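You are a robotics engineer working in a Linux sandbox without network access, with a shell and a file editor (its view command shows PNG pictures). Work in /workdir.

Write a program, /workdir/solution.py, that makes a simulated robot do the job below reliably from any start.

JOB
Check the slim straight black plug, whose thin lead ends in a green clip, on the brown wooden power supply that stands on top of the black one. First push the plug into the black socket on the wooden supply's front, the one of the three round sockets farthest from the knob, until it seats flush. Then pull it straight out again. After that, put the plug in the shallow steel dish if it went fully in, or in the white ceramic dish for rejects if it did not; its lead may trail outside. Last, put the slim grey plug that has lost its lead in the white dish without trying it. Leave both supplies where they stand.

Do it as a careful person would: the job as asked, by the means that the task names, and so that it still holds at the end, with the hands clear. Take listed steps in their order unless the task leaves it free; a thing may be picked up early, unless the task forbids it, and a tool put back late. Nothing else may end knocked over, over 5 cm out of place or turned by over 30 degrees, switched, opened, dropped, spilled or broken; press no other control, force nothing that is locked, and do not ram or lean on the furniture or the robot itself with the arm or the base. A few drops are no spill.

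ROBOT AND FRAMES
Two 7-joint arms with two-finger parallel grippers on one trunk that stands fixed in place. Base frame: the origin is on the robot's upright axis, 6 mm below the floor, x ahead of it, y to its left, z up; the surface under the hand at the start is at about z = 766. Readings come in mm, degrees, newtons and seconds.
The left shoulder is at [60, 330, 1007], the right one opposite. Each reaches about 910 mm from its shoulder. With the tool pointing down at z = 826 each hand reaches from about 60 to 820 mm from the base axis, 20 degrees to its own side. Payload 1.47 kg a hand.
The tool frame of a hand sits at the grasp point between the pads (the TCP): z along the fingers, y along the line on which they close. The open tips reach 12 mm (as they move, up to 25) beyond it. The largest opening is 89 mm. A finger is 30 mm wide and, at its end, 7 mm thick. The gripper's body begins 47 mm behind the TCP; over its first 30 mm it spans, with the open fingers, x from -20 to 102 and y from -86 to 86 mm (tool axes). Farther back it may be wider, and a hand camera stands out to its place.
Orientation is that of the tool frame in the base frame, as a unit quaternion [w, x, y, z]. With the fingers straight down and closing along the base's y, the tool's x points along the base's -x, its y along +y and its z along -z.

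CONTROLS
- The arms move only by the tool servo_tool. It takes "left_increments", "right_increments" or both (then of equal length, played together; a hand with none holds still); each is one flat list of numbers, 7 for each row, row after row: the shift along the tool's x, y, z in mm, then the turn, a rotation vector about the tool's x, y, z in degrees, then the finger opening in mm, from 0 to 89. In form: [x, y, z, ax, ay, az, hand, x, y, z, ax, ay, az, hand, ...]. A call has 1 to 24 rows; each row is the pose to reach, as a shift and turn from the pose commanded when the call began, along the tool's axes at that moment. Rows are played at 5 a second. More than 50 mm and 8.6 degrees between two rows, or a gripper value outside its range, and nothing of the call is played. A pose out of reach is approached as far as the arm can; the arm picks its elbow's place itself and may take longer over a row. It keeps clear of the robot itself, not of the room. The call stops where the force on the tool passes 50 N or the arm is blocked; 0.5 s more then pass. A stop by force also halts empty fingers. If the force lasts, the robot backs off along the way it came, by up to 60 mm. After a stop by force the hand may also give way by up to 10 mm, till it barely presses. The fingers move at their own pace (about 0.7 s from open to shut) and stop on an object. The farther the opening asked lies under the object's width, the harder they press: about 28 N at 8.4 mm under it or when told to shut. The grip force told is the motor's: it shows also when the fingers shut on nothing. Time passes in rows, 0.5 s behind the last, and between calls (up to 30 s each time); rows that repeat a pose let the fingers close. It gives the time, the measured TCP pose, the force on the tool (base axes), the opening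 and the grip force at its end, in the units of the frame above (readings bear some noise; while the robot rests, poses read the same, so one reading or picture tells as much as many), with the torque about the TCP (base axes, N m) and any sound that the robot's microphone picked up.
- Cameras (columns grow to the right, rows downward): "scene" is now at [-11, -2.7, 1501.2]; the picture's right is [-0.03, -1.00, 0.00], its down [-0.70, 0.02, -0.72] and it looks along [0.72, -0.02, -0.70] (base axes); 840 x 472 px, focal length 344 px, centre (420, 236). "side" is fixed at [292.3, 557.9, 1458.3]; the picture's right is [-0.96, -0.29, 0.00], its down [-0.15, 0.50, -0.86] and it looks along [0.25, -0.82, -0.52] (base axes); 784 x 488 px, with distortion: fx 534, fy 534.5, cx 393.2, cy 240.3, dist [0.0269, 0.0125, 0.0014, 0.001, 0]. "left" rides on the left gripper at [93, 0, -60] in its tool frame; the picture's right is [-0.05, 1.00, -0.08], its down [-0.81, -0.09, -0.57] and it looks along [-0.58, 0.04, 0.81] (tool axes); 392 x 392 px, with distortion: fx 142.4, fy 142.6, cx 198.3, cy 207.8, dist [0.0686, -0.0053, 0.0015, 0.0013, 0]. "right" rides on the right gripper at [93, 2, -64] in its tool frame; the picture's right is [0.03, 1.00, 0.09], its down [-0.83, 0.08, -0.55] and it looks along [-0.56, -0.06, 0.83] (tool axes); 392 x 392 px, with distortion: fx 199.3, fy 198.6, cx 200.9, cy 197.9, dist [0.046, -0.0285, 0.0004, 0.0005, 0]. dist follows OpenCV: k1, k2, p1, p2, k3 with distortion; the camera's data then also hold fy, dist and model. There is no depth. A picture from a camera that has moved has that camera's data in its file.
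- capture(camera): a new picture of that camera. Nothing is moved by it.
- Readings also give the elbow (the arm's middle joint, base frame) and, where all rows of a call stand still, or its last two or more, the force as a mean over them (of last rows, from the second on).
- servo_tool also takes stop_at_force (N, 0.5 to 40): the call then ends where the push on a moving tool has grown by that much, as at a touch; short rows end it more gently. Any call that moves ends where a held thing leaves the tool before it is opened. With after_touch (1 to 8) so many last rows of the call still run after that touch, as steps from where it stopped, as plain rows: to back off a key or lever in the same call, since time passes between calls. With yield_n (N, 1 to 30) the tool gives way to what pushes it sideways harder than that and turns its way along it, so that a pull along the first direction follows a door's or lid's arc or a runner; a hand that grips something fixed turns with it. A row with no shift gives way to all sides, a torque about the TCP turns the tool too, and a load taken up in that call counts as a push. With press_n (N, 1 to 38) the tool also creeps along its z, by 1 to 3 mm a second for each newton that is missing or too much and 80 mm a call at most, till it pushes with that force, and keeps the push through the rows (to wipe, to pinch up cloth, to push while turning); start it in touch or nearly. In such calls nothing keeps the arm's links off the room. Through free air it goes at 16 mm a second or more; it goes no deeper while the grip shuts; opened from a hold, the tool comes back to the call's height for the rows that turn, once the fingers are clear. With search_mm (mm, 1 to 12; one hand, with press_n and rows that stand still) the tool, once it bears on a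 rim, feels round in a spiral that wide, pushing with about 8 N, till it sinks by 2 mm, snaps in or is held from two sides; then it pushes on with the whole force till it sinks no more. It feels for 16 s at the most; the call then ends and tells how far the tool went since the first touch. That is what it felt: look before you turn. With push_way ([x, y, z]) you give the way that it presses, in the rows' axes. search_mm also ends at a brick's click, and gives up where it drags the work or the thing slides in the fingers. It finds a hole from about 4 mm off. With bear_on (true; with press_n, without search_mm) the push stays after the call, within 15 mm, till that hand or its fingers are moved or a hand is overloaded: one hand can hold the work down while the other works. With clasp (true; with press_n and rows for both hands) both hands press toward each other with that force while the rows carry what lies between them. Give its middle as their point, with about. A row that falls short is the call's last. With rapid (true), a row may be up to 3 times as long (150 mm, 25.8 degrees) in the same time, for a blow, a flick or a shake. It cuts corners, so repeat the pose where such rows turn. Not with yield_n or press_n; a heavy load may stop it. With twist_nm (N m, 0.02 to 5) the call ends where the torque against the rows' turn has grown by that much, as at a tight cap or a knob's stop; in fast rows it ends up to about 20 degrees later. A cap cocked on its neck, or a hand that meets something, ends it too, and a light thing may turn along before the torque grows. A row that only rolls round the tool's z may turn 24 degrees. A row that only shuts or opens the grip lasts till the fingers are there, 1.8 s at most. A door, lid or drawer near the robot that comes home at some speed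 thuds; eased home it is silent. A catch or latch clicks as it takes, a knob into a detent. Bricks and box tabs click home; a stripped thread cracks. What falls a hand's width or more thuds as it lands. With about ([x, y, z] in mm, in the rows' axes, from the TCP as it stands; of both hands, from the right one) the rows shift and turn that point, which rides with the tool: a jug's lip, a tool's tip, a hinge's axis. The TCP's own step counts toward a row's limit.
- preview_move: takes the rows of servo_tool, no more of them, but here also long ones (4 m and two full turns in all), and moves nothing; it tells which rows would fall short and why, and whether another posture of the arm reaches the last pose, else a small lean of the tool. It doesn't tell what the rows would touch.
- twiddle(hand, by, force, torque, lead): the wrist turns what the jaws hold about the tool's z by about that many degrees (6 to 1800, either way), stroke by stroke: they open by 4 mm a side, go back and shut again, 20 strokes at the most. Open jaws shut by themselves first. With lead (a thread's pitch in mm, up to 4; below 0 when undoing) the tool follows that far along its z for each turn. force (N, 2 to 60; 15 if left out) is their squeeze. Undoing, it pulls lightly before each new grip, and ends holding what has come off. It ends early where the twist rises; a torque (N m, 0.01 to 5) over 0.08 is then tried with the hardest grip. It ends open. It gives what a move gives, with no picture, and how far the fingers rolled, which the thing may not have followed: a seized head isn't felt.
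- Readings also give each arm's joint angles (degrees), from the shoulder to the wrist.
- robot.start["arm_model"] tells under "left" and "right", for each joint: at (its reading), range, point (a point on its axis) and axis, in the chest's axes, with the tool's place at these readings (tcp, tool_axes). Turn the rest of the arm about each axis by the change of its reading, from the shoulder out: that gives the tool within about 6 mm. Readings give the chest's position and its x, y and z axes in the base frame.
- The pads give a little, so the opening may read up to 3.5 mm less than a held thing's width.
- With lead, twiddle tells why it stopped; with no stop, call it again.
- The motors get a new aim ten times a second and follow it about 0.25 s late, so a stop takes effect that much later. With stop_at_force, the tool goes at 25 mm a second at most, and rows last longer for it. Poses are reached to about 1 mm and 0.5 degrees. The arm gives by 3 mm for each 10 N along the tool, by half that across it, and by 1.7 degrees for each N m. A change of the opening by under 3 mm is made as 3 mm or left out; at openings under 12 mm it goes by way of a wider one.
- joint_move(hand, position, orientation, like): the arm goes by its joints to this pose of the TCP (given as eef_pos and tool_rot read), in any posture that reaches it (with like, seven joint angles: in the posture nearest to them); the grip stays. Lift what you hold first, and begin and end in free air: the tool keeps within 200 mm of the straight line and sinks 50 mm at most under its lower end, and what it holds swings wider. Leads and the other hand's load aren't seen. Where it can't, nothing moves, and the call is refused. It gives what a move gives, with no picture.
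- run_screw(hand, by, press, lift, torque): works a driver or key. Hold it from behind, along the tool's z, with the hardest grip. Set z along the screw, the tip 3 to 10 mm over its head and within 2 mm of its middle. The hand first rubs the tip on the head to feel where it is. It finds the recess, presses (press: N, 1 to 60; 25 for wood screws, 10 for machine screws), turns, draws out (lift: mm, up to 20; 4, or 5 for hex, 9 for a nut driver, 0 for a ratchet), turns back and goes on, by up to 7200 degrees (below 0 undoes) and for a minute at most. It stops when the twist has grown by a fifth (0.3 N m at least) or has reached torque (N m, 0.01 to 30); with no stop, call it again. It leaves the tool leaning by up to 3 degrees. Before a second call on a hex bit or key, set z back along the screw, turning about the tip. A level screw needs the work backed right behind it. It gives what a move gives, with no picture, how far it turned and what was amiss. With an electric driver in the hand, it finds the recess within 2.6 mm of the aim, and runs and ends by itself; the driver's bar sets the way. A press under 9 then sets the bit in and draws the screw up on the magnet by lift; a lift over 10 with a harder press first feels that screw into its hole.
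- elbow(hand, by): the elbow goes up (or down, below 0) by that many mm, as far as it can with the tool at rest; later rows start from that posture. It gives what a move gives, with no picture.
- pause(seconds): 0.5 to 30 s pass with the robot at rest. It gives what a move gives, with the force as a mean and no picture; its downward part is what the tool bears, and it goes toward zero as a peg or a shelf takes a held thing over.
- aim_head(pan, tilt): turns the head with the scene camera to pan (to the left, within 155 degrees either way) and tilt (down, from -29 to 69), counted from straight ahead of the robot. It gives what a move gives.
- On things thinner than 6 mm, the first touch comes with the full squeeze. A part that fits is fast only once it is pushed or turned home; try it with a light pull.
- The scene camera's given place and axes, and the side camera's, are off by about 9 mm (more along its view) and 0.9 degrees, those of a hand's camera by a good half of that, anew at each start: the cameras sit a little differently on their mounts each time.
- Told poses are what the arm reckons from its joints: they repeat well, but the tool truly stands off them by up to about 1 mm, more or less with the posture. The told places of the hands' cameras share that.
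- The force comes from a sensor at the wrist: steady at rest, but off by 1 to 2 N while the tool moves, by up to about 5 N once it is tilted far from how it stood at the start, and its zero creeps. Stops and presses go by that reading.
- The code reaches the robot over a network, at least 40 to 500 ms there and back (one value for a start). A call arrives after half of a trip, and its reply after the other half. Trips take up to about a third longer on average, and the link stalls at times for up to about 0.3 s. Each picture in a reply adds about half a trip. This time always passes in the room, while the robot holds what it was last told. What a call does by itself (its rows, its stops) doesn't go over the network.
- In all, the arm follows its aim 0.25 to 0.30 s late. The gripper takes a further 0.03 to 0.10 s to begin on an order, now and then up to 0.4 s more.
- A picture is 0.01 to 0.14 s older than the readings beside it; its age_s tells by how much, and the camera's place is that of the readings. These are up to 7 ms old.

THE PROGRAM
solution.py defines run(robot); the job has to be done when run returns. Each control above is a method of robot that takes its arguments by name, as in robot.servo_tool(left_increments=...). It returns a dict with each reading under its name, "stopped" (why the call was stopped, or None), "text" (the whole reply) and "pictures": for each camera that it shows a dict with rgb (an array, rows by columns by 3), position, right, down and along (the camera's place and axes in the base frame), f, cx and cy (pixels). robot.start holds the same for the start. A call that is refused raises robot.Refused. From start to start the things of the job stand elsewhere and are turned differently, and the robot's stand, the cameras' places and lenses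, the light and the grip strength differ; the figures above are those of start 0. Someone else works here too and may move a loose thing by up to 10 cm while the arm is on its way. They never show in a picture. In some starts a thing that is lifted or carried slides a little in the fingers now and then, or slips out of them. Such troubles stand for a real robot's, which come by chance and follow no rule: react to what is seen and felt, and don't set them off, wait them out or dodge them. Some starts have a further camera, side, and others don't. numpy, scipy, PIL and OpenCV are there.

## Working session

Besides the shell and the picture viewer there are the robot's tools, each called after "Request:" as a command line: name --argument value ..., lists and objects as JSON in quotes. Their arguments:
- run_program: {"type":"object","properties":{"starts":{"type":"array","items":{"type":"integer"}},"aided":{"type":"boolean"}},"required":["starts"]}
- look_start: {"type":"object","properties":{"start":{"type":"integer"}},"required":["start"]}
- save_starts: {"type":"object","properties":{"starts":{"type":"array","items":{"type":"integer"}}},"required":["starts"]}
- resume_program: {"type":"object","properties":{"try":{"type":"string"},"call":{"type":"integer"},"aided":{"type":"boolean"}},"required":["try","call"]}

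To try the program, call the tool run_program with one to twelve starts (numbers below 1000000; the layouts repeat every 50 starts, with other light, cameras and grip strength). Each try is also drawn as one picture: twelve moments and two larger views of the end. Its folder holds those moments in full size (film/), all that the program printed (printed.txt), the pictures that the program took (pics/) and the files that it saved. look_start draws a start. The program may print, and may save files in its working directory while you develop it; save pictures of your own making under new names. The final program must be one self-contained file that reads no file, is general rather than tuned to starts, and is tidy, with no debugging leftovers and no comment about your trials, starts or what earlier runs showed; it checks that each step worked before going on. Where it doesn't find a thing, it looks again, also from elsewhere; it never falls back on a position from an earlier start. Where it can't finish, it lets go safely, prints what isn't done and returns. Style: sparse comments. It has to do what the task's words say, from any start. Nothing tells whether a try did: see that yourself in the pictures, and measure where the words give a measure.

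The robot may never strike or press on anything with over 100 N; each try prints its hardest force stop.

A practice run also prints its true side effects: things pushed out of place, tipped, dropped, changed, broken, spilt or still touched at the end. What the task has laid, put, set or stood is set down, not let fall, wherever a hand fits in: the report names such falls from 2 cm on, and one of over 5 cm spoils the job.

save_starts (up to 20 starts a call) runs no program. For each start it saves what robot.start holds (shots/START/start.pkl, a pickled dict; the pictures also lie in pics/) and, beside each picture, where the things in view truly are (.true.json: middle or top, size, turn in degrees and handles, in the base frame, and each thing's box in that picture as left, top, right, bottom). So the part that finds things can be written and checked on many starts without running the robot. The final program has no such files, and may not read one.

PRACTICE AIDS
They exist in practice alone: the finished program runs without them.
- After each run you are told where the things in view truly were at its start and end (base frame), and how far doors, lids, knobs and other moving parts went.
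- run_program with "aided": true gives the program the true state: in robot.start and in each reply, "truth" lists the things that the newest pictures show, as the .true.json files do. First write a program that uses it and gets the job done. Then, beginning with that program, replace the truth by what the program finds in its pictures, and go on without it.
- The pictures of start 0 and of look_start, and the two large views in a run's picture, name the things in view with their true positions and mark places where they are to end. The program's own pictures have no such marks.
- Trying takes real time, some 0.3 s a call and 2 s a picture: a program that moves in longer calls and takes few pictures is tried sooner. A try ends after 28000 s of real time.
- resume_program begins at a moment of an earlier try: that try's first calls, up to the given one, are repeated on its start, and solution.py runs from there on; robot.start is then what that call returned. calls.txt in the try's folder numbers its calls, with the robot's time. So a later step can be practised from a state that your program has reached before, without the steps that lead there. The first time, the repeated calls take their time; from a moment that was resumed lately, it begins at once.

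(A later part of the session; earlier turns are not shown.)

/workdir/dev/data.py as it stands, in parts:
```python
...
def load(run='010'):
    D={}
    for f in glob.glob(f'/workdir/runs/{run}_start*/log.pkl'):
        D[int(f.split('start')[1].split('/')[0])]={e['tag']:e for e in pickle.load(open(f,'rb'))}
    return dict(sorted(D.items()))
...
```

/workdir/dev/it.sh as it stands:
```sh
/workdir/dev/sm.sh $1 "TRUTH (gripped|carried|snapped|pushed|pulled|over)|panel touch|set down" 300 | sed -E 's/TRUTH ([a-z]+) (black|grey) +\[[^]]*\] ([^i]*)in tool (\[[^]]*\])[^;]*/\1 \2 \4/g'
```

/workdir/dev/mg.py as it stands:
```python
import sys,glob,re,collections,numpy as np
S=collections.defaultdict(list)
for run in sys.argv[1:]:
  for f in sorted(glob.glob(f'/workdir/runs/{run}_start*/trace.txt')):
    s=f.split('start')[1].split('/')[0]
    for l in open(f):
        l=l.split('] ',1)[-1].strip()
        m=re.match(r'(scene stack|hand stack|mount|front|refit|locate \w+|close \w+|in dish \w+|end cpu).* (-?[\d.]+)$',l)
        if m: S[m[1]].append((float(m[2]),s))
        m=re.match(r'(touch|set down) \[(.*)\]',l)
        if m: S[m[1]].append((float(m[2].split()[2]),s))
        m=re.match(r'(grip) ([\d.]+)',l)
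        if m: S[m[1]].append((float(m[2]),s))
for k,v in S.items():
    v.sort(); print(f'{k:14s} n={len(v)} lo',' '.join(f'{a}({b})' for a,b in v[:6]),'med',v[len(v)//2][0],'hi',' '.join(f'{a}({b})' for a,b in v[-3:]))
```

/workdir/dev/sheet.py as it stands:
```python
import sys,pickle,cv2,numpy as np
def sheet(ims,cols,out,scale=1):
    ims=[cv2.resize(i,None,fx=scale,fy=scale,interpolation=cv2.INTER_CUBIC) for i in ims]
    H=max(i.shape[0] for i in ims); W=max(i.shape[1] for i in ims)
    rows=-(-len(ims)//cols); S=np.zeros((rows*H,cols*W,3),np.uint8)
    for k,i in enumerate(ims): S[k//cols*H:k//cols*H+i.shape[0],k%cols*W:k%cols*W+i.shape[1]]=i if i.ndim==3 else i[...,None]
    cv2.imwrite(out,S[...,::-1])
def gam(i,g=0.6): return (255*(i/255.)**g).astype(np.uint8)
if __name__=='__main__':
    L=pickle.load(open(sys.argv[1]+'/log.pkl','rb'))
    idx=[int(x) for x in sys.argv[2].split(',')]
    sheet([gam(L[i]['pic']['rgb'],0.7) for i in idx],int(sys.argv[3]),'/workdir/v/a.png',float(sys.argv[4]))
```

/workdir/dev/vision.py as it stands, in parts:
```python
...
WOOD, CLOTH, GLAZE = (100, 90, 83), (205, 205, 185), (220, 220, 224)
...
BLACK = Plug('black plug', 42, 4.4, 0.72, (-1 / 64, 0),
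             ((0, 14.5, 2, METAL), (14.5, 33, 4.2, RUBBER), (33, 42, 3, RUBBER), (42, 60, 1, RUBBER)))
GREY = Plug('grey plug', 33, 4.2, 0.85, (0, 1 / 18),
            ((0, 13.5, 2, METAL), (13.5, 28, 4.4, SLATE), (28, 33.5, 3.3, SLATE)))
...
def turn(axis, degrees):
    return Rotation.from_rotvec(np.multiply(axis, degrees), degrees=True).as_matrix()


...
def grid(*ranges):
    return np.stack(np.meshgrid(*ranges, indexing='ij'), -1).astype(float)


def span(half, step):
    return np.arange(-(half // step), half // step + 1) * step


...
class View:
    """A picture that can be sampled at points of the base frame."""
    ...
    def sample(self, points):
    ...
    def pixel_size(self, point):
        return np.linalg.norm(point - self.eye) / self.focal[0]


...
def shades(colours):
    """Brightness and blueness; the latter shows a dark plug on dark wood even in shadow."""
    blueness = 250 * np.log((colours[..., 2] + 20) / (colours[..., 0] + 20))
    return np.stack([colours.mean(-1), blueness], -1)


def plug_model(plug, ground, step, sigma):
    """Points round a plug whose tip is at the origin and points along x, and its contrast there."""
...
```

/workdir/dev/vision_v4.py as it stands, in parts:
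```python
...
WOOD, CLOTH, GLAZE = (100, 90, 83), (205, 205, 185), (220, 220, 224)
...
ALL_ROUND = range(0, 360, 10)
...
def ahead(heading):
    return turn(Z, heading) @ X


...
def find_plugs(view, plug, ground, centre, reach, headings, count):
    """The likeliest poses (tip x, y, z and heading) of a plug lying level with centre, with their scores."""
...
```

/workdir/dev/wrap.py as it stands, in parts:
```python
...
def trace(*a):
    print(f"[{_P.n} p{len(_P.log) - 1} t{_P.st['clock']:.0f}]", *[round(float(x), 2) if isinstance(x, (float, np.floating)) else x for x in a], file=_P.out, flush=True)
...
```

View /workdir/v/a.png

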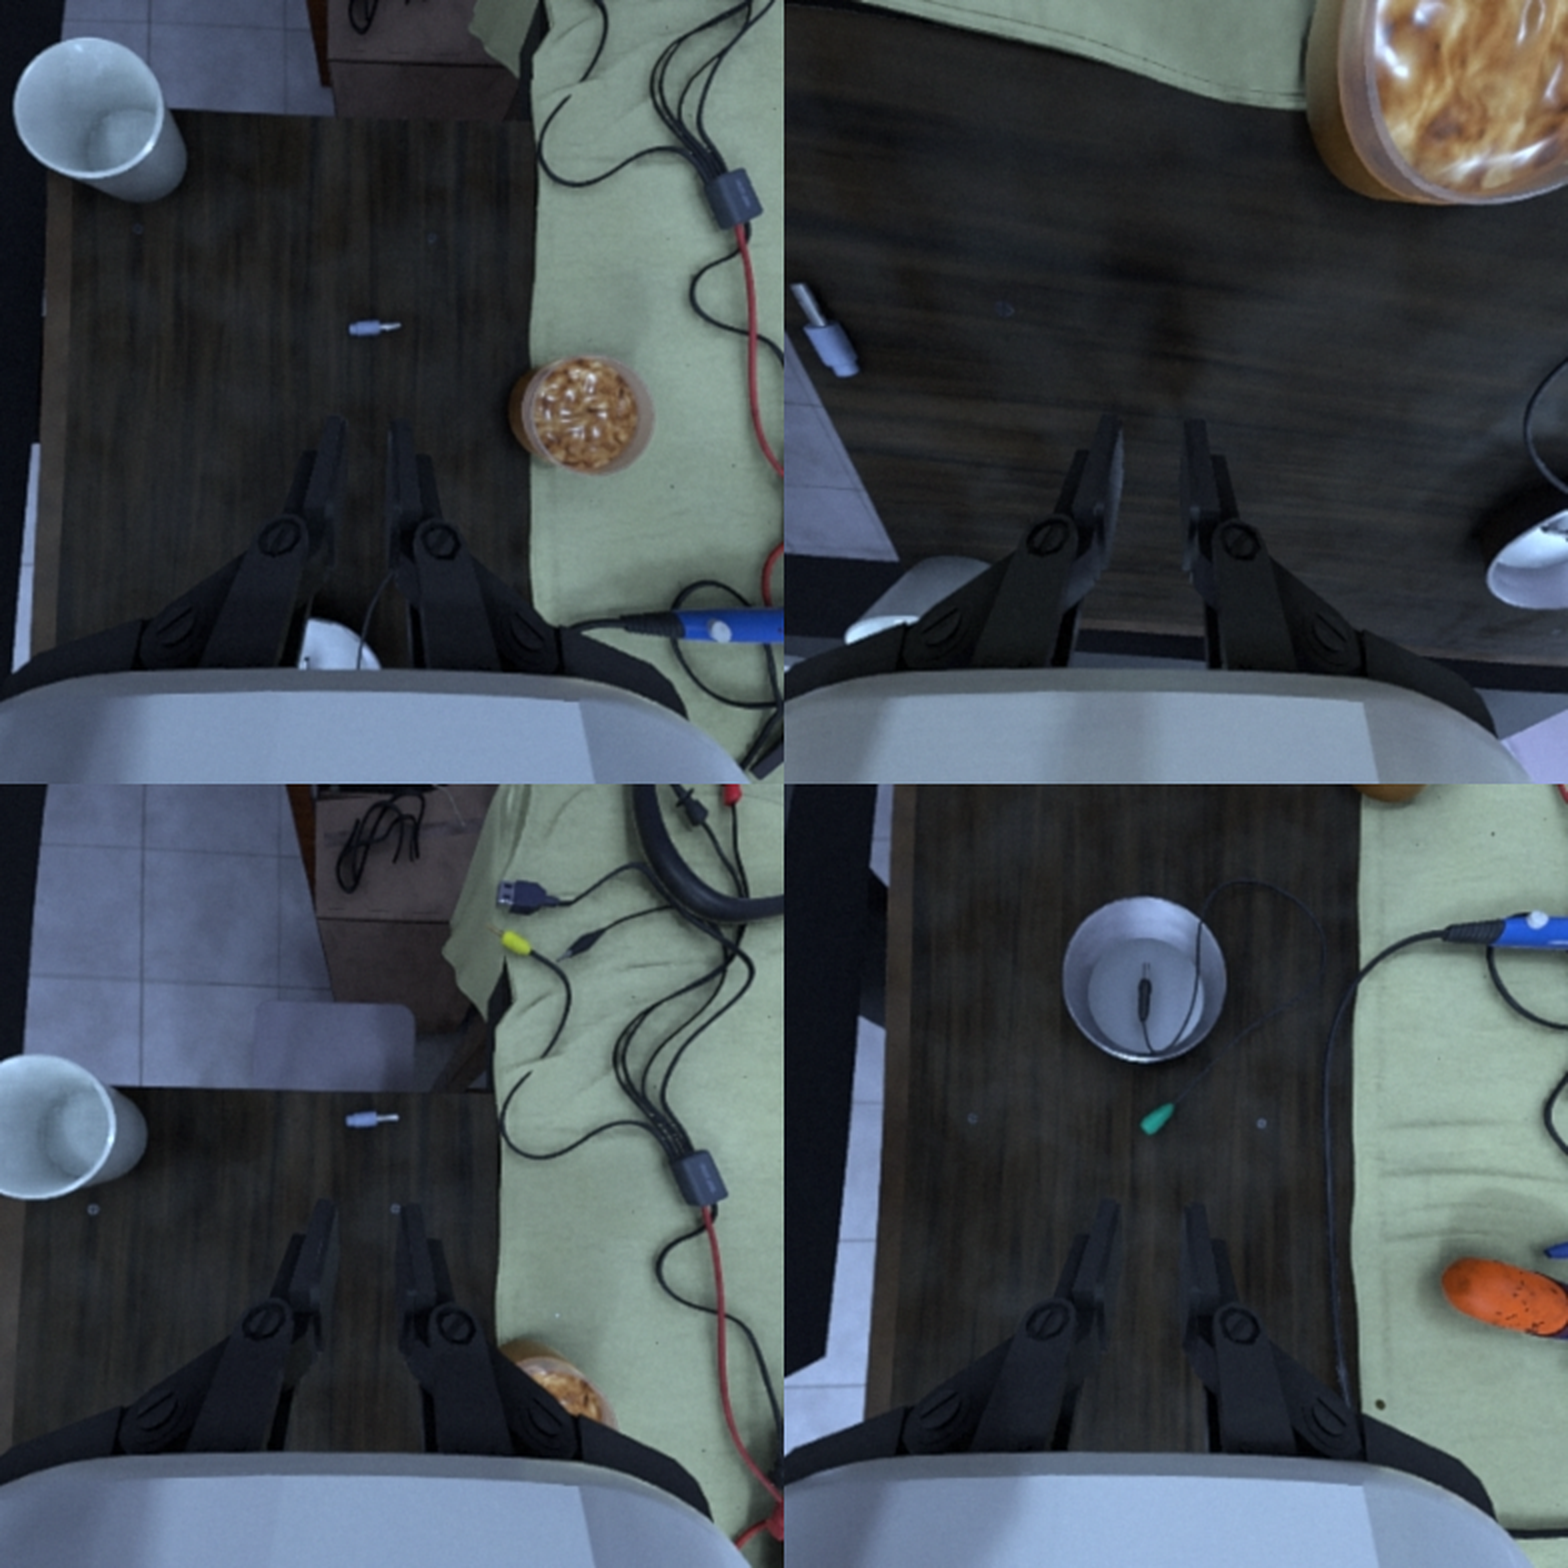

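```bash
cd /workdir; python dev/mg.py 02[0-9] 03[0-4] | grep "locate\|close\|in dish" | cut -c1-250; cat > dev/g1.py <<'EOF'
import sys,glob,re,pickle,numpy as np
sys.path.insert(0,'/workdir/dev')
from vision import *
from sheet import sheet
out=[]
for f in sorted(glob.glob('/workdir/runs/0[23]*_start*/trace.txt')):
    d=f[:-9]
    try: L=pickle.load(open(d+'log.pkl','rb'))
    except Exception: continue
    for l in open(f):
        m=re.match(r'\[\d+ p(\d+) t\d+\] locate (grey|black) plug \[(.*)\] ([\d.]+)',l)
        if m and float(m[4])>(0.815 if m[2]=='grey' else 0.72):
            out.append((d,m[2],int(m[1]),np.array(m[3].split(),float),float(m[4]),L[int(m[1])]['pic']))
pickle.dump(out,open('/workdir/dev/pos.pkl','wb'))
for name in ('grey','black'):
    g=sorted([o for o in out if o[1]==name],key=lambda o:o[4]); seen=set(); u=[]
    for o in g:
        if o[0] not in seen: seen.add(o[0]); u.append(o)
    print(name,len(g),len(u),[(o[0].split('/')[3],o[4]) for o in u[:14]], np.median([o[4] for o in u]))
    if name=='grey':
        ims=[]
        for o in u[:12]+u[-12:]:
            pts=grid(np.arange(-42,8,.25),span(9,.25),[0])[:,:,0]
            im=View(o[5]).sample(o[3][:3]+pts@turn(Z,o[3][3]).T).astype(np.uint8).transpose(1,0,2).copy()
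            for s,e,r,c in GREY.sections: cv2.rectangle(im,(int((42-e)*4),int((9-r)*4)),(int((42-s)*4),int((9+r)*4)),(255,0,0),1)
            cv2.putText(im,'%.2f'%o[4],(0,12),0,.4,(255,255,0)); ims.append(im)
        sheet(ims,4,'/workdir/v/a.png',1.8)
EOF
python dev/g1.py
```

```text
locate black   n=349 lo 0.22(157) 0.27(157) 0.3(157) 0.31(157) 0.32(157) 0.32(157) med 0.55 hi 0.9(203) 0.9(54) 0.91(110)
close black    n=85 lo 0.71(57) 0.71(61) 0.72(113) 0.72(115) 0.73(103) 0.73(203) med 0.8 hi 0.87(118) 0.87(119) 0.91(110)
locate steel   n=239 lo 0.9(114) 0.95(114) 0.97(114) 0.99(118) 1.0(118) 1.01(118) med 1.1 hi 1.1(64) 1.1(64) 1.1(67)
in dish black  n=119 lo 0.32(114) 0.32(114) 0.33(114) 0.33(114) 0.33(114) 0.33(114) med 1.34 hi 1.57(118) 1.58(211) 1.58(211)
locate grey    n=474 lo 0.22(201) 0.26(201) 0.26(201) 0.26(201) 0.26(201) 0.28(201) med 0.67 hi 0.94(66) 0.95(157) 0.95(65)
close grey     n=54 lo 0.17(201) 0.22(203) 0.27(106) 0.32(207) 0.36(118) 0.61(54) med 0.88 hi 0.91(66) 0.92(108) 0.92(158)
locate white   n=220 lo 0.3(62) 0.37(62) 0.38(201) 0.39(201) 0.39(201) 0.41(201) med 1.1 hi 1.1(69) 1.1(69) 1.1(69)
in dish grey   n=99 lo 0.09(107) 0.09(107) 0.09(107) 0.1(107) 0.1(107) 1.41(114) med 1.74 hi 1.98(116) 2.07(64) 2.1(64)
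close steel    n=37 lo 0.83(108) 0.89(158) 0.93(208) 0.98(118) 1.07(119) 1.09(100) med 1.1 hi 1.1(207) 1.1(209) 1.1(210)
close white    n=38 lo 0.43(210) 0.43(210) 0.64(160) 0.65(160) 0.69(112) 0.7(100) med 1.1 hi 1.1(208) 1.1(209) 1.1(211)
grey 67 49 [('034_start201', 0.82), ('022_start61', 0.91), ('022_start62', 0.91), ('022_start67', 0.91), ('026_start106', 0.91), ('026_start110', 0.91), ('027_start112', 0.91), ('027_start117', 0.91), ('027_start119', 0.91), ('027_start159', 0.91), ('034_start200', 0.91), ('034_start202', 0.91), ('022_start68', 0.92), ('024_start101', 0.92)] 0.93
black 105 72 [('029_start157', 0.73), ('029_start160', 0.73), ('029_start114', 0.75), ('032_start119', 0.75), ('022_start61', 0.79), ('034_start201', 0.79), ('027_start112', 0.8), ('027_start113', 0.8), ('027_start115', 0.8), ('034_start210', 0.8), ('022_start57', 0.81), ('034_start211', 0.81), ('022_start62', 0.82), ('026_start111', 0.82)] 0.85
```

View /workdir/v/a.png

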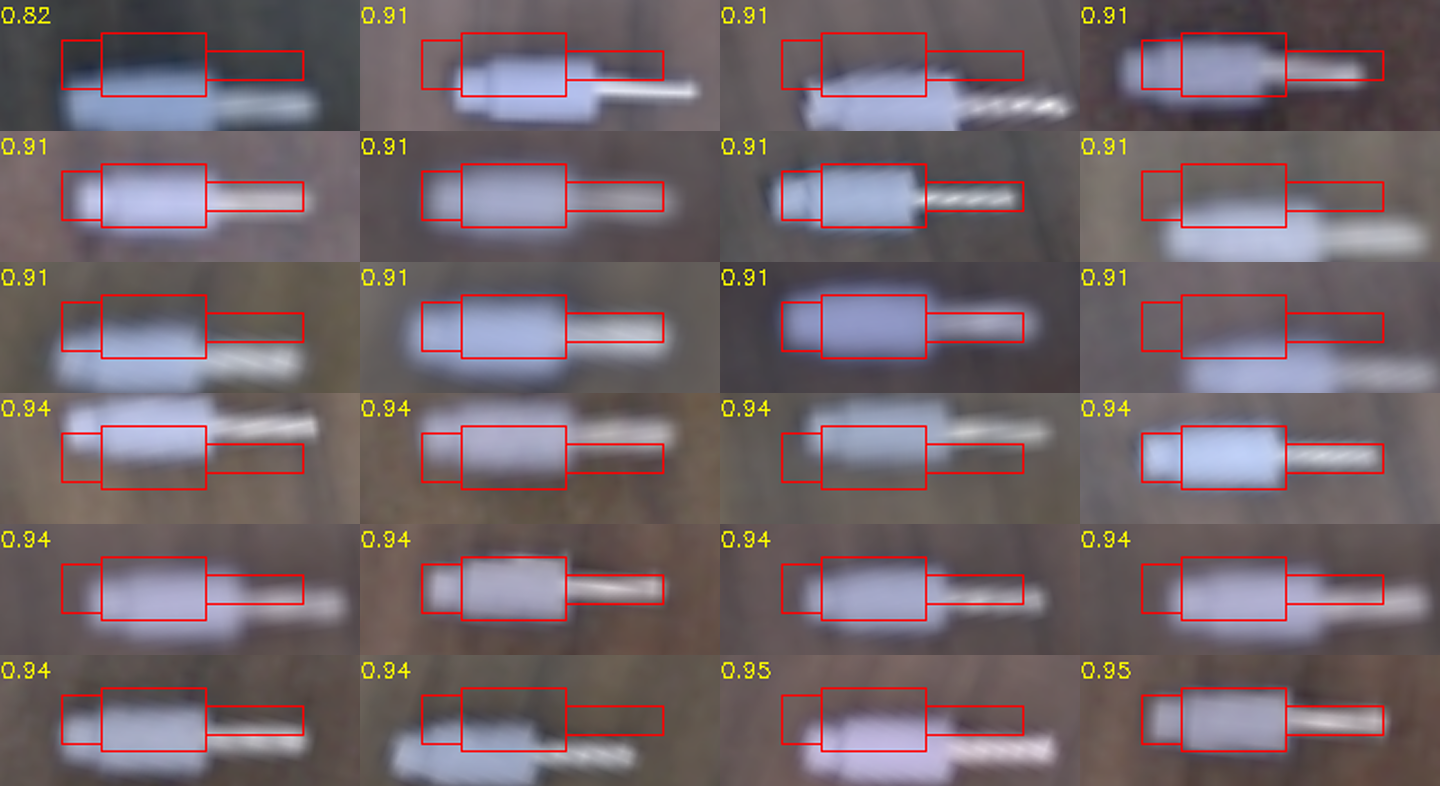

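```bash
cd /workdir; nproc; cat > dev/g2.py <<'EOF'
import sys,glob,re,pickle,numpy as np
sys.path.insert(0,'/workdir/dev')
from vision import *
from sheet import sheet
out=[]; done=set()
for f in sorted(glob.glob('/workdir/runs/0[2-9]*_start*/trace.txt')):
    d=f[:-9]; s=d.split('start')[1][:-1]
    if d.split('/')[3][:3] in ('020','021','023','028','029','031','032','033'): continue
    try: L=pickle.load(open(d+'log.pkl','rb'))
    except Exception: continue
    mount=None
    for l in open(f):
        m=re.match(r'\[\d+ p(\d+) t\d+\] mount \[(.*)\]',l)
        if m: mount=np.array(m[2].split(),float)
        m=re.match(r'\[\d+ p(\d+) t\d+\] locate (grey|black) plug \[(.*)\] ([\d.]+)',l)
        if m and mount is not None and float(m[4])>(0.815 if m[2]=='grey' else 0.72):
            pose=np.array(m[3].split(),float); key=(s,m[2],tuple((pose[:2]//40).tolist()))
            if key in done: continue
            done.add(key); e=L[int(m[1])]
            out.append((s,m[2],int(m[1]),pose,float(m[4]),e['pic'],e['R'][1]@mount,d))
pickle.dump(out,open('/workdir/dev/pos.pkl','wb'))
for name,P in (('black',BLACK),('grey',GREY)):
    u=sorted([o for o in out if o[1]==name],key=lambda o:o[4]); ims=[]; rows=[]
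    for o in u:
        V=View(o[5],o[6]); S=lambda pts:V.sample(o[3][:3]+pts@turn(Z,o[3][3]).T)
        g=S(grid(np.arange(-35,0,1.),[-12,-11,-10,10,11,12],[0])[:,:,0]).mean((0,1)); b=S(grid(np.arange(-27,-17,1.),[-2,-1,0,1,2],[0])[:,:,0]).mean((0,1)); p=S(grid(np.arange(-11,-3,1.),[-.5,0,.5],[0])[:,:,0]).mean((0,1))
        rows.append([int(o[0]),o[4]*100,*g,*b,*(shades(b)-shades(g)),*(shades(p)-shades(g))])
        im=S(grid(np.arange(-55,8,.33),span(11,.33),[0])[:,:,0]).astype(np.uint8).transpose(1,0,2).copy()
        cv2.putText(im,'%s %.2f'%(o[0],o[4]),(0,10),0,.35,(255,255,0)); ims.append(im)
    rows=np.array(rows); np.set_printoptions(precision=0,suppress=True,linewidth=200)
    print(name,len(u),'start score ground body dBody dPin'); print(rows[:6]); print(np.percentile(rows,[0,10,50,90,100],axis=0))
    if name=='black': sheet(ims[:16]+ims[-8:],4,'/workdir/v/a.png',1.8)
EOF
python dev/g2.py
```

```text
2
black 47 start score ground body dBody dPin
[[ 61.  79. 109.  98. 101. 100. 101. 115.   3.  45. 101.  31.]
 [201.  79.  71.  72.  73.  80.  89. 103.  19.  45. 115.  31.]
 [112.  80.  91.  85.  85.  94.  98. 109.  14.  44. 107.  26.]
 [113.  80. 111.  99.  92. 116. 115. 116.  15.  38. 113.  35.]
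 [115.  80.  97.  86.  92.  98.  98. 113.  11.  43.  91.  26.]
 [210.  80.  79.  69.  74.  83.  84.  98.  14.  46. 112.  32.]]
[[ 54.  79.  69.  60.  62.  76.  76.  85. -97.  18.   2.  18.]
 [ 64.  80.  83.  72.  71.  86.  84.  93.   2.  40.  83.  27.]
 [113.  85.  97.  87.  80.  95.  94. 102.   9.  52. 102.  42.]
 [206.  88. 120. 105. 103. 109. 108. 116.  16.  63. 115.  56.]
 [211.  91. 206. 196. 183. 117. 116. 129.  19.  71. 133.  60.]]
grey 49 start score ground body dBody dPin
[[201.  83.  67.  69.  73. 149. 170. 212. 107.  63. 102.  23.]
 [201.  86.  67.  69.  71. 141. 161. 200.  99.  66. 108.  29.]
 [ 61.  91. 111. 101. 105. 172. 183. 227.  88.  75. 102.  29.]
 [ 62.  91. 104.  95.  97. 166. 175. 213.  86.  70.  84.  26.]
 [ 67.  91.  73.  62.  65. 148. 153. 186.  96.  73.  91.  40.]
 [106.  91. 113. 103. 108. 182. 188. 227.  91.  60.  84.  17.]]
[[ 54.  83.  67.  62.  63. 141. 149. 180.  73.  60.  62.  17.]
 [ 63.  91.  81.  70.  71. 149. 158. 190.  84.  65.  73.  28.]
 [115.  93.  95.  87.  84. 161. 168. 203.  90.  76.  89.  39.]
 [207.  94. 111. 101.  98. 183. 189. 222. 101.  87. 107.  50.]
 [211.  95. 118. 109. 110. 193. 200. 238. 107.  97. 110.  55.]]
```

View /workdir/v/a.png

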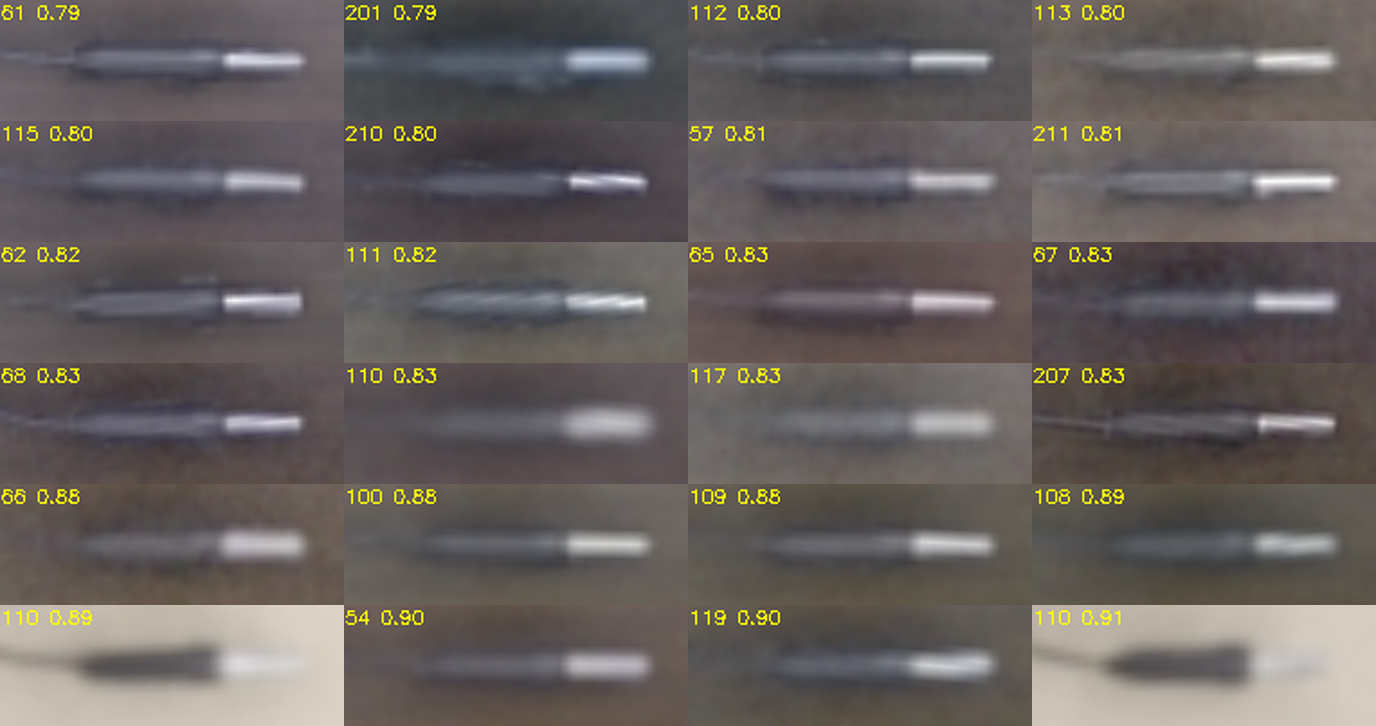

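```bash
cd /workdir; cat > dev/g3.py <<'EOF'
import sys,glob,re,pickle,numpy as np
sys.path.insert(0,'/workdir/dev')
from vision import *
from sheet import sheet
out=pickle.load(open('/workdir/dev/pos.pkl','rb'))
ims=[]
for name,P in (('grey',GREY),('black',BLACK)):
  u=sorted([o for o in out if o[1]==name],key=lambda o:o[4])
  for o in u[:4]+u[-1:]:
    V=View(o[5],o[6]); sg=0.6*V.pixel_size(o[3][:3]); pts,model=plug_model(P,WOOD,0.5,sg)
    c=V.sample(o[3][:3]+pts@turn(Z,o[3][3]).T); s=shades(c); s-=s.mean(1,keepdims=True)
    print(o[0],o[4],[round(float(np.corrcoef(s[...,k].ravel(),model[...,k].ravel())[0,1]),2) for k in (0,1)],s.std((0,1)),model.std((0,1)),sg)
    ims+=[c.astype(np.uint8).transpose(1,0,2)]+[np.clip(128+1.5*a[...,k].T,0,255).astype(np.uint8) for k in (0,1) for a in (s,model)]
sheet(ims,5,'/workdir/v/a.png',2.8)
EOF
python dev/g3.py
```

```text
201 0.83 [0.98, 0.5] [36.714237 15.527468] [33.971176 26.00879 ] 0.8126030744383627
201 0.86 [0.98, 0.63] [34.272766 16.694513] [33.954483 25.998518] 0.814675561546426
61 0.91 [0.92, 0.93] [33.39253  21.185125] [35.417824 26.90003 ] 0.6317619270863621
62 0.91 [0.93, 0.91] [30.947098 18.910334] [33.86748  25.944592] 0.8254941139048819
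65 0.95 [0.98, 0.93] [35.67991  20.899656] [35.214138 26.775274] 0.6573483081950476
61 0.79 [0.77, 0.92] [19.071333 13.020057] [21.225204 21.489212] 0.6460489417764191
201 0.79 [0.88, 0.75] [22.009989 13.481177] [20.086624 20.73842 ] 0.8241598071005541
112 0.8 [0.8, 0.9] [19.947191 12.79627 ] [21.245705 21.50291 ] 0.6427975402268693
113 0.8 [0.83, 0.91] [21.402838 11.597913] [20.686285 21.131308] 0.7309003274537357
110 0.91 [0.02, 0.78] [24.820694   6.5190277] [19.962378 20.657663] 0.8434101596793656
```

View /workdir/v/a.png

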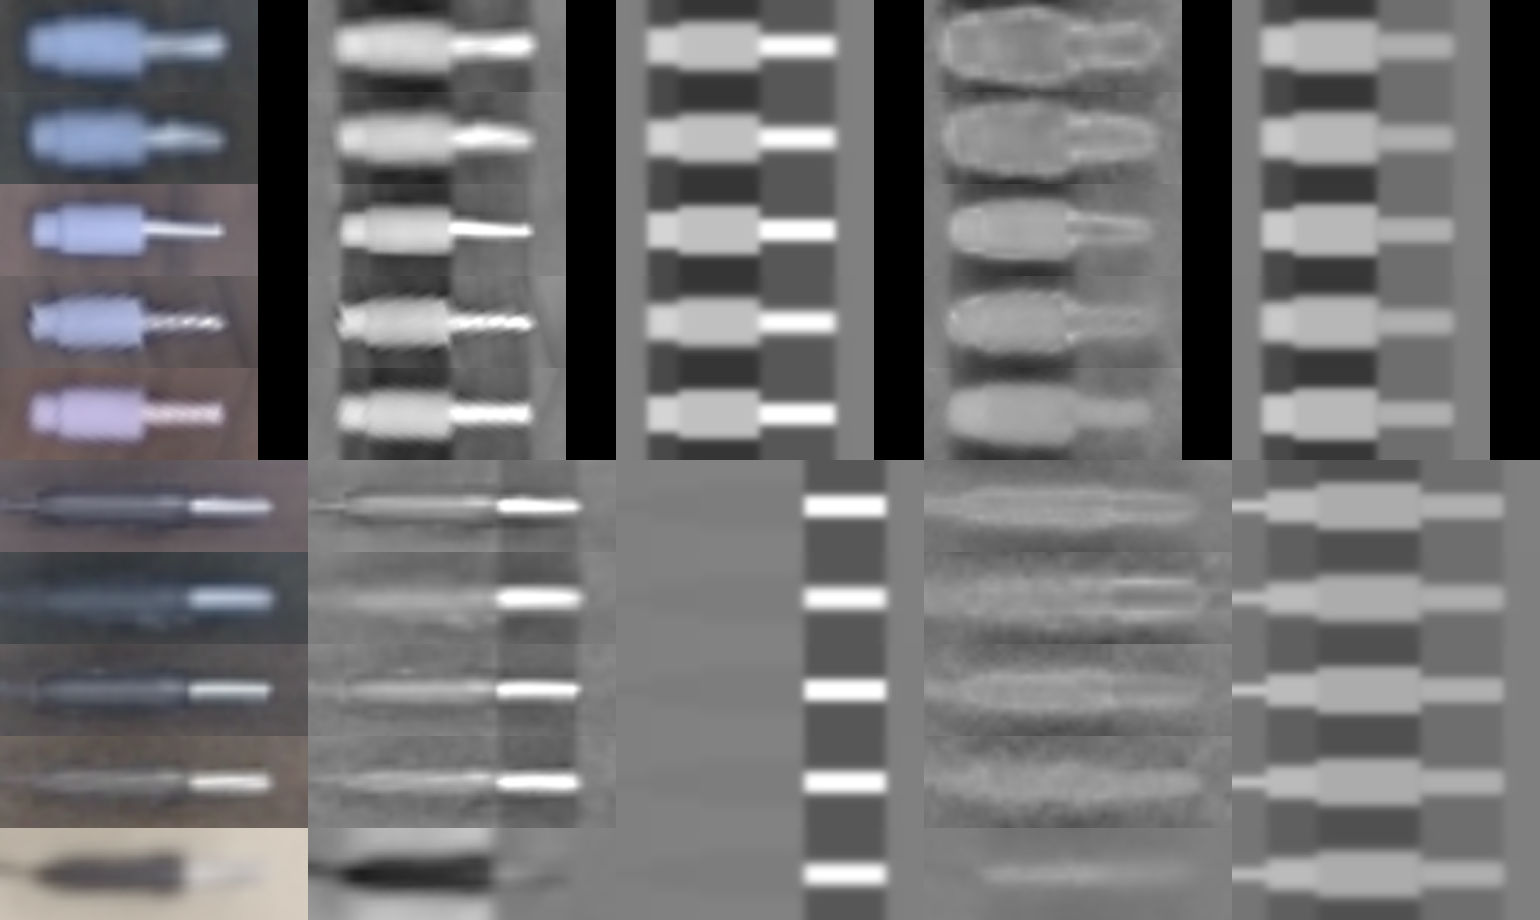

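```bash
cd /workdir; cat > dev/g4.py <<'EOF'
# dataset: look_down pictures (h=110) with known plug poses at that time, and close views
import sys,glob,re,pickle,numpy as np
sys.path.insert(0,'/workdir/dev')
from vision import *
D=[]; done=set()
for f in sorted(glob.glob('/workdir/runs/0[2-9]*_start*/trace.txt'))[::-1]:
    d=f[:-9]; s=d.split('start')[1][:-1]
    if d.split('/')[3][:3] in ('020','021','023','028','029','031','032','033') or s in done: continue
    try: L=pickle.load(open(d+'log.pkl','rb'))
    except Exception: continue
    done.add(s); mount=None; keys=set()
    for l in open(f):
        m=re.match(r'\[\d+ p(\d+) t\d+\] mount \[(.*)\]',l)
        if m: mount=np.array(m[2].split(),float)
        m=re.match(r'\[\d+ p(\d+) t\d+\] (locate|close) (\w+) \w+ \[(.*)\] ([\d.]+)',l)
        if not m or mount is None: continue
        e=L[int(m[1])]; pose=np.array(m[4].split(),float); sc=float(m[5])
        if m[2]=='locate':
            if sc>{'grey':.815,'black':.72}.get(m[3],.87):
                last=pose; key=(m[3],tuple((pose[:2]//40).tolist()))
                if m[3] in('grey','black'):
                    if key in keys: continue
                    keys.add(key)
                D.append(dict(s=s,kind='locate',name=m[3],pose=pose,sc=sc,pic=e['pic'],shift=e['R'][1]@mount,p=int(m[1])))
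        elif m[3] in('grey','black') and sc>.5:
            D.append(dict(s=s,kind='close',name=m[3],pose=last+pose,far=last,sc=sc,pic=e['pic'],shift=e['R'][1]@mount,p=int(m[1])))
pickle.dump(D,open('/workdir/dev/ds.pkl','wb'))
import collections; print(collections.Counter((d['kind'],d['name']) for d in D))
np.set_printoptions(precision=0,suppress=True,linewidth=200)
for name in ('black','grey'):
  for kind in ('locate','close'):
    A=[]
    for d in D:
        if d['name']==name and d['kind']==kind:
            c=View(d['pic'],d['shift']).sample(d['pose'][:3]+grid([-55,-48,-42,-38,-34,-30,-24,-18,-15,-12,-7,-2,0,3],span(10,1),[0])[:,:,0]@turn(Z,d['pose'][3]).T)
            if c[0,0].mean()<150: A.append(c)
    A=np.mean(A,0); A=(A+A[:,::-1])[:,10:]/2; print(name,kind,A[0,-1],A[6,0],A[10,0]); print(np.hstack([A.mean(-1),A[...,2]-A[...,0]]))
EOF
python dev/g4.py
```

```text
Counter({('locate', 'steel'): 169, ('locate', 'white'): 168, ('close', 'black'): 52, ('locate', 'grey'): 49, ('locate', 'black'): 47, ('close', 'grey'): 44})
black locate [103.  94.  91.] [104. 104. 113.] [194. 194. 201.]
[[ 92.  93.  91.  89.  90.  91.  92.  92.  93.  95.  96.  -2.  -2.  -3.  -5.  -7.  -8.  -9.  -9. -10. -11. -12.]
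 [ 91.  89.  87.  86.  87.  88.  89.  90.  91.  93.  94.   1.  -0.  -3.  -6.  -7.  -8.  -9.  -9. -10. -11. -12.]
 [ 91.  87.  82.  81.  80.  81.  83.  84.  86.  87.  89.   4.   3.  -0.  -3.  -6.  -7.  -8.  -9. -11. -12. -13.]
 [ 98.  92.  78.  74.  76.  78.  79.  81.  82.  85.  87.   8.   8.   6.   2.  -3.  -6.  -8.  -9. -10. -12. -13.]
 [105. 100.  84.  74.  74.  76.  77.  79.  81.  83.  85.   9.   9.   7.   4.  -1.  -4.  -7.  -9. -11. -12. -13.]
 [106. 100.  85.  74.  73.  73.  74.  76.  78.  80.  82.   9.   9.   7.   4.  -1.  -5.  -8. -10. -11. -13. -15.]
 [107. 101.  85.  73.  72.  72.  73.  76.  78.  80.  82.   9.   9.   8.   4.  -0.  -5.  -8. -10. -12. -13. -15.]
 [118. 110.  92.  76.  73.  76.  78.  80.  82.  83.  85.  10.  10.   9.   6.   1.  -3.  -7.  -9. -11. -13. -14.]
 [119. 107.  86.  75.  77.  80.  81.  82.  84.  85.  86.   9.   9.   7.   3.  -1.  -5.  -8. -10. -11. -12. -13.]
 [199. 166. 114.  83.  79.  81.  82.  84.  86.  87.  88.   6.   6.   4.  -1.  -5.  -8.  -9. -10. -11. -12. -13.]
 [196. 164. 114.  87.  83.  84.  86.  88.  89.  91.  91.   7.   7.   4.  -1.  -5.  -8.  -9. -10. -10. -11. -12.]
 [197. 164. 116.  91.  88.  89.  90.  91.  92.  92.  93.   6.   5.   2.  -3.  -6.  -8.  -9. -10. -10. -11. -12.]
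 [157. 134. 104.  91.  90.  91.  91.  92.  93.  93.  93.   1.   0.  -3.  -6.  -8.  -9. -10. -10. -11. -11. -12.]
 [ 93.  93.  91.  91.  91.  92.  91.  92.  93.  94.  93. -11. -11. -11. -11. -11. -11. -11. -11. -11. -12. -12.]]
black close [68. 60. 59.] [60. 59. 67.] [200. 199. 208.]
[[ 50.  51.  48.  44.  45.  47.  49.  50.  53.  57.  62.  -2.  -2.  -4.  -6.  -8.  -9.  -9.  -8.  -8.  -9.  -9.]
 [ 62.  55.  47.  46.  47.  49.  51.  53.  56.  59.  62.   2.  -0.  -5.  -8.  -8.  -8.  -8.  -8.  -8.  -9. -10.]
 [ 55.  52.  45.  40.  40.  42.  44.  49.  54.  57.  58.   3.   1.  -3.  -6.  -7.  -7.  -8.  -8.  -9. -10. -11.]
 [ 46.  46.  47.  49.  41.  40.  43.  47.  51.  54.  57.   5.   5.   3.   0.  -3.  -5.  -7.  -8.  -9. -10. -11.]
 [ 45.  45.  46.  51.  49.  42.  45.  51.  56.  60.  64.   5.   5.   4.   2.  -1.  -4.  -6.  -7.  -8.  -9. -10.]
 [ 47.  47.  47.  52.  53.  47.  52.  58.  64.  70.  75.   5.   5.   4.   2.  -1.  -4.  -6.  -8. -10. -11. -13.]
 [ 62.  61.  55.  57.  63.  62.  66.  72.  75.  78.  79.   6.   6.   5.   3.  -1.  -4.  -7.  -9. -11. -12. -13.]
 [109. 100.  82.  68.  69.  74.  76.  79.  80.  81.  83.   9.   9.   8.   6.   1.  -4.  -7.  -9. -11. -11. -12.]
 [114. 101.  80.  71.  76.  80.  80.  82.  83.  85.  85.  10.   9.   8.   4.  -1.  -6.  -8. -10. -11. -12. -13.]
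 [203. 161. 102.  78.  79.  81.  82.  85.  86.  87.  87.   8.   8.   4.  -2.  -6.  -8.  -9. -10. -11. -12. -13.]
 [202. 161. 107.  83.  83.  85.  87.  89.  91.  92.  92.   8.   8.   4.  -2.  -6.  -8.  -9. -10. -11. -11. -12.]
 [198. 160. 107.  89.  89.  90.  90.  92.  93.  93.  94.   7.   6.   2.  -4.  -8.  -9. -10. -10. -11. -11. -12.]
 [160. 133. 100.  91.  91.  91.  92.  93.  94.  94.  94.   2.   0.  -3.  -7.  -9. -10. -10. -11. -11. -11. -12.]
 [ 94.  94.  93.  92.  93.  93.  93.  93.  94.  95.  94. -11. -11. -11. -11. -11. -11. -11. -11. -11. -12. -12.]]
grey locate [94. 85. 83.] [168. 175. 210.] [180. 179. 190.]
[[ 88.  88.  88.  88.  88.  88.  88.  88.  88.  88.  88. -12. -12. -12. -12. -12. -12. -11. -11. -11. -11. -11.]
 [ 91.  91.  90.  90.  91.  91.  91.  91.  91.  91.  91. -12. -12. -12. -12. -12. -12. -12. -12. -12. -12. -12.]
 [ 92.  92.  92.  92.  92.  92.  92.  92.  92.  92.  92. -12. -12. -12. -12. -12. -12. -12. -12. -12. -12. -12.]
 [ 91.  91.  91.  91.  92.  92.  93.  93.  93.  93.  93. -12. -12. -12. -12. -12. -12. -12. -12. -12. -12. -12.]
 [108. 106. 101.  94.  89.  88.  89.  90.  91.  91.  91.  15.  13.   9.   4.  -3.  -7. -10. -11. -11. -11. -11.]
 [181. 176. 161. 131. 100.  87.  86.  87.  88.  89.  91.  40.  38.  34.  27.  15.   3.  -6. -10. -11. -12. -12.]
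 [184. 182. 176. 162. 135. 102.  86.  84.  85.  86.  87.  43.  42.  40.  35.  27.  16.   3.  -6. -10. -11. -11.]
 [185. 183. 176. 163. 136. 101.  84.  82.  82.  83.  85.  43.  42.  40.  36.  28.  17.   5.  -4.  -8.  -9. -10.]
 [185. 181. 173. 159. 132.  99.  84.  81.  82.  83.  84.  37.  37.  35.  30.  23.  14.   3.  -5.  -8.  -9. -10.]
 [182. 157. 115.  88.  80.  79.  80.  82.  84.  85.  86.  16.  16.  14.  10.   3.  -2.  -6.  -9. -10. -10. -10.]
 [183. 158. 114.  87.  82.  83.  84.  85.  86.  87.  88.  10.   9.   5.  -2.  -7. -10. -11. -12. -12. -12. -12.]
 [185. 159. 114.  89.  84.  85.  85.  86.  87.  88.  88.   8.   7.   3.  -3.  -7. -10. -11. -12. -12. -12. -12.]
 [162. 141. 106.  88.  84.  85.  86.  86.  87.  87.  88.   4.   3.  -0.  -5.  -8. -10. -11. -11. -12. -12. -12.]
 [ 86.  85.  85.  86.  86.  86.  87.  87.  88.  88.  89.  -9.  -9. -10. -11. -11. -12. -12. -12. -12. -12. -13.]]
grey close [81. 74. 73.] [158. 164. 197.] [187. 187. 197.]
[[ 78.  78.  78.  78.  77.  77.  77.  77.  76.  76.  76.  -7.  -8.  -8.  -8.  -8.  -8.  -8.  -8.  -8.  -8.  -8.]
 [ 76.  76.  76.  77.  77.  77.  77.  77.  77.  76.  76.  -9.  -9.  -9.  -9.  -9.  -9.  -9.  -9.  -9.  -9.  -9.]
 [ 78.  78.  78.  79.  78.  78.  78.  79.  79.  78.  78.  -8.  -9.  -9.  -9.  -9.  -9.  -9.  -9.  -9.  -9.  -9.]
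 [ 78.  78.  78.  78.  78.  78.  78.  79.  78.  78.  78.  -7.  -7.  -8.  -8.  -8.  -9.  -9.  -9.  -9.  -9.  -9.]
 [136. 129. 109.  86.  78.  78.  78.  78.  78.  78.  79.  22.  20.  14.   5.  -4.  -8.  -8.  -9.  -9.  -9.  -8.]
 [154. 151. 144. 118.  83.  76.  76.  76.  77.  77.  77.  35.  35.  31.  22.   9.  -3.  -7.  -8.  -8.  -9.  -8.]
 [173. 170. 164. 156. 131.  85.  74.  74.  75.  76.  76.  39.  39.  38.  34.  24.   9.  -4.  -8.  -9.  -9.  -9.]
 [179. 176. 170. 159. 133.  89.  79.  80.  80.  79.  78.  38.  39.  38.  34.  24.   8.  -6. -10. -10. -10. -10.]
 [133. 128. 129. 136. 125.  88.  79.  80.  80.  79.  79.  31.  32.  33.  30.  20.   5.  -6. -10. -10. -10. -10.]
 [183. 153. 113. 101.  92.  79.  78.  78.  79.  78.  77.  13.  16.  21.  21.  11.  -1.  -8. -10. -10. -10.  -9.]
 [190. 156. 101.  74.  73.  75.  78.  79.  80.  80.  80.  10.   9.   4.  -5. -11. -12. -13. -13. -12. -12. -12.]
 [189. 156. 103.  79.  78.  79.  81.  82.  83.  84.  85.   9.   8.   1. -10. -14. -15. -15. -15. -15. -15. -15.]
 [165. 140.  97.  80.  79.  80.  81.  82.  83.  84.  85.   6.   5.  -2. -11. -15. -16. -16. -16. -16. -16. -16.]
 [ 71.  73.  76.  78.  79.  80.  80.  81.  82.  82.  84. -12. -13. -14. -16. -16. -16. -16. -16. -16. -16. -16.]]
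```

```bash
cd /workdir; cat > dev/g5.py <<'EOF'
import sys,pickle,numpy as np,collections
sys.path.insert(0,'/workdir/dev')
from vision_v4 import *
from multiprocessing import Pool
cv2.setNumThreads(1)
D=pickle.load(open('/workdir/dev/ds.pkl','rb'))
idx=[]; last={}
for i,d in enumerate(D):
    if d['kind']=='locate':
        if d['name'] in('grey','black'): idx.append(i)
        else: last[d['s'],d['name']]=i
idx+=list(last.values())
def f(i):
    d=D[i]; V=View(d['pic'],d['shift']); out=[]
    table=[e['pose'][2] for e in D if e['s']==d['s'] and e['name']=='steel'][0]
    for name,P in (('black',BLACK),('grey',GREY)):
        known=[e['pose'][:2]-(P.length/2*ahead(e['pose'][3])[:2]) for e in D if e['s']==d['s'] and e['name']==name]
        known+=[e['pose'][:2] for e in D if e['s']==d['s'] and e['name']=={'black':'steel','grey':'white'}[name]]
        for g,G in (('WOOD',WOOD),('CLOTH',CLOTH)):
            for pose,sc in find_plugs(V,P,G,np.r_[d['pose'][:2],table+P.radius],140,ALL_ROUND,6):
                mid=pose[:2]-P.length/2*ahead(pose[3])[:2]
                if min(np.linalg.norm(mid-k) for k in known)>40: out.append((i,name,g,pose,sc))
    return out
with Pool(2) as p: N=sum(p.map(f,idx),[])
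pickle.dump(N,open('/workdir/dev/neg.pkl','wb'))
for k in [(a,b) for a in('black','grey') for b in ('WOOD','CLOTH')]:
    s=sorted([n[4] for n in N if n[1:3]==k])[::-1]; print(k,len(s),np.round(s[:8],2),np.round(s[100],2))
EOF
time OMP_NUM_THREADS=1 python dev/g5.py
```

```text
Still running in the background as job /tmp/bash_jobs.1000/9b4b7cd8c2cb (pid 8583).
```

```bash
cd /workdir; cat /tmp/bash_jobs.1000/9b4b7cd8c2cb/std*; cat > dev/g6.py <<'EOF'
import sys,pickle,numpy as np
sys.path.insert(0,'/workdir/dev')
from vision_v4 import *
from sheet import sheet
D=pickle.load(open('/workdir/dev/ds.pkl','rb')); N=pickle.load(open('/workdir/dev/neg.pkl','rb'))
ims=[]
for k in [(a,b) for a in('black','grey') for b in ('WOOD','CLOTH')]:
    s=sorted([n for n in N if n[1:3]==k],key=lambda n:-n[4])
    for n in s[:6]+s[6:60:9]:
        d=D[n[0]]; im=View(d['pic'],d['shift']).sample(n[3][:3]+grid(np.arange(-65,20,.5),span(25,.5),[0])[:,:,0]@turn(Z,n[3][3]).T).astype(np.uint8).transpose(1,0,2).copy()
        cv2.putText(im,'%s %s %s %.2f'%(d['s'],k[0],k[1][0],n[4]),(0,10),0,.4,(255,0,0)); ims.append(im)
sheet(ims,6,'/workdir/v/a.png',1.3)
EOF
python dev/g6.py
```

```text
real	10m3.738s
user	18m22.821s
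sys	1m1.669s
('black', 'WOOD') 1014 [0.69 0.68 0.67 0.67 0.66 0.66 0.66 0.65] 0.6
('black', 'CLOTH') 967 [0.82 0.82 0.82 0.81 0.81 0.81 0.81 0.8 ] 0.7
('grey', 'WOOD') 823 [0.87 0.86 0.81 0.81 0.8  0.8  0.8  0.8 ] 0.67
('grey', 'CLOTH') 1035 [0.75 0.74 0.74 0.73 0.73 0.73 0.73 0.72] 0.67
```

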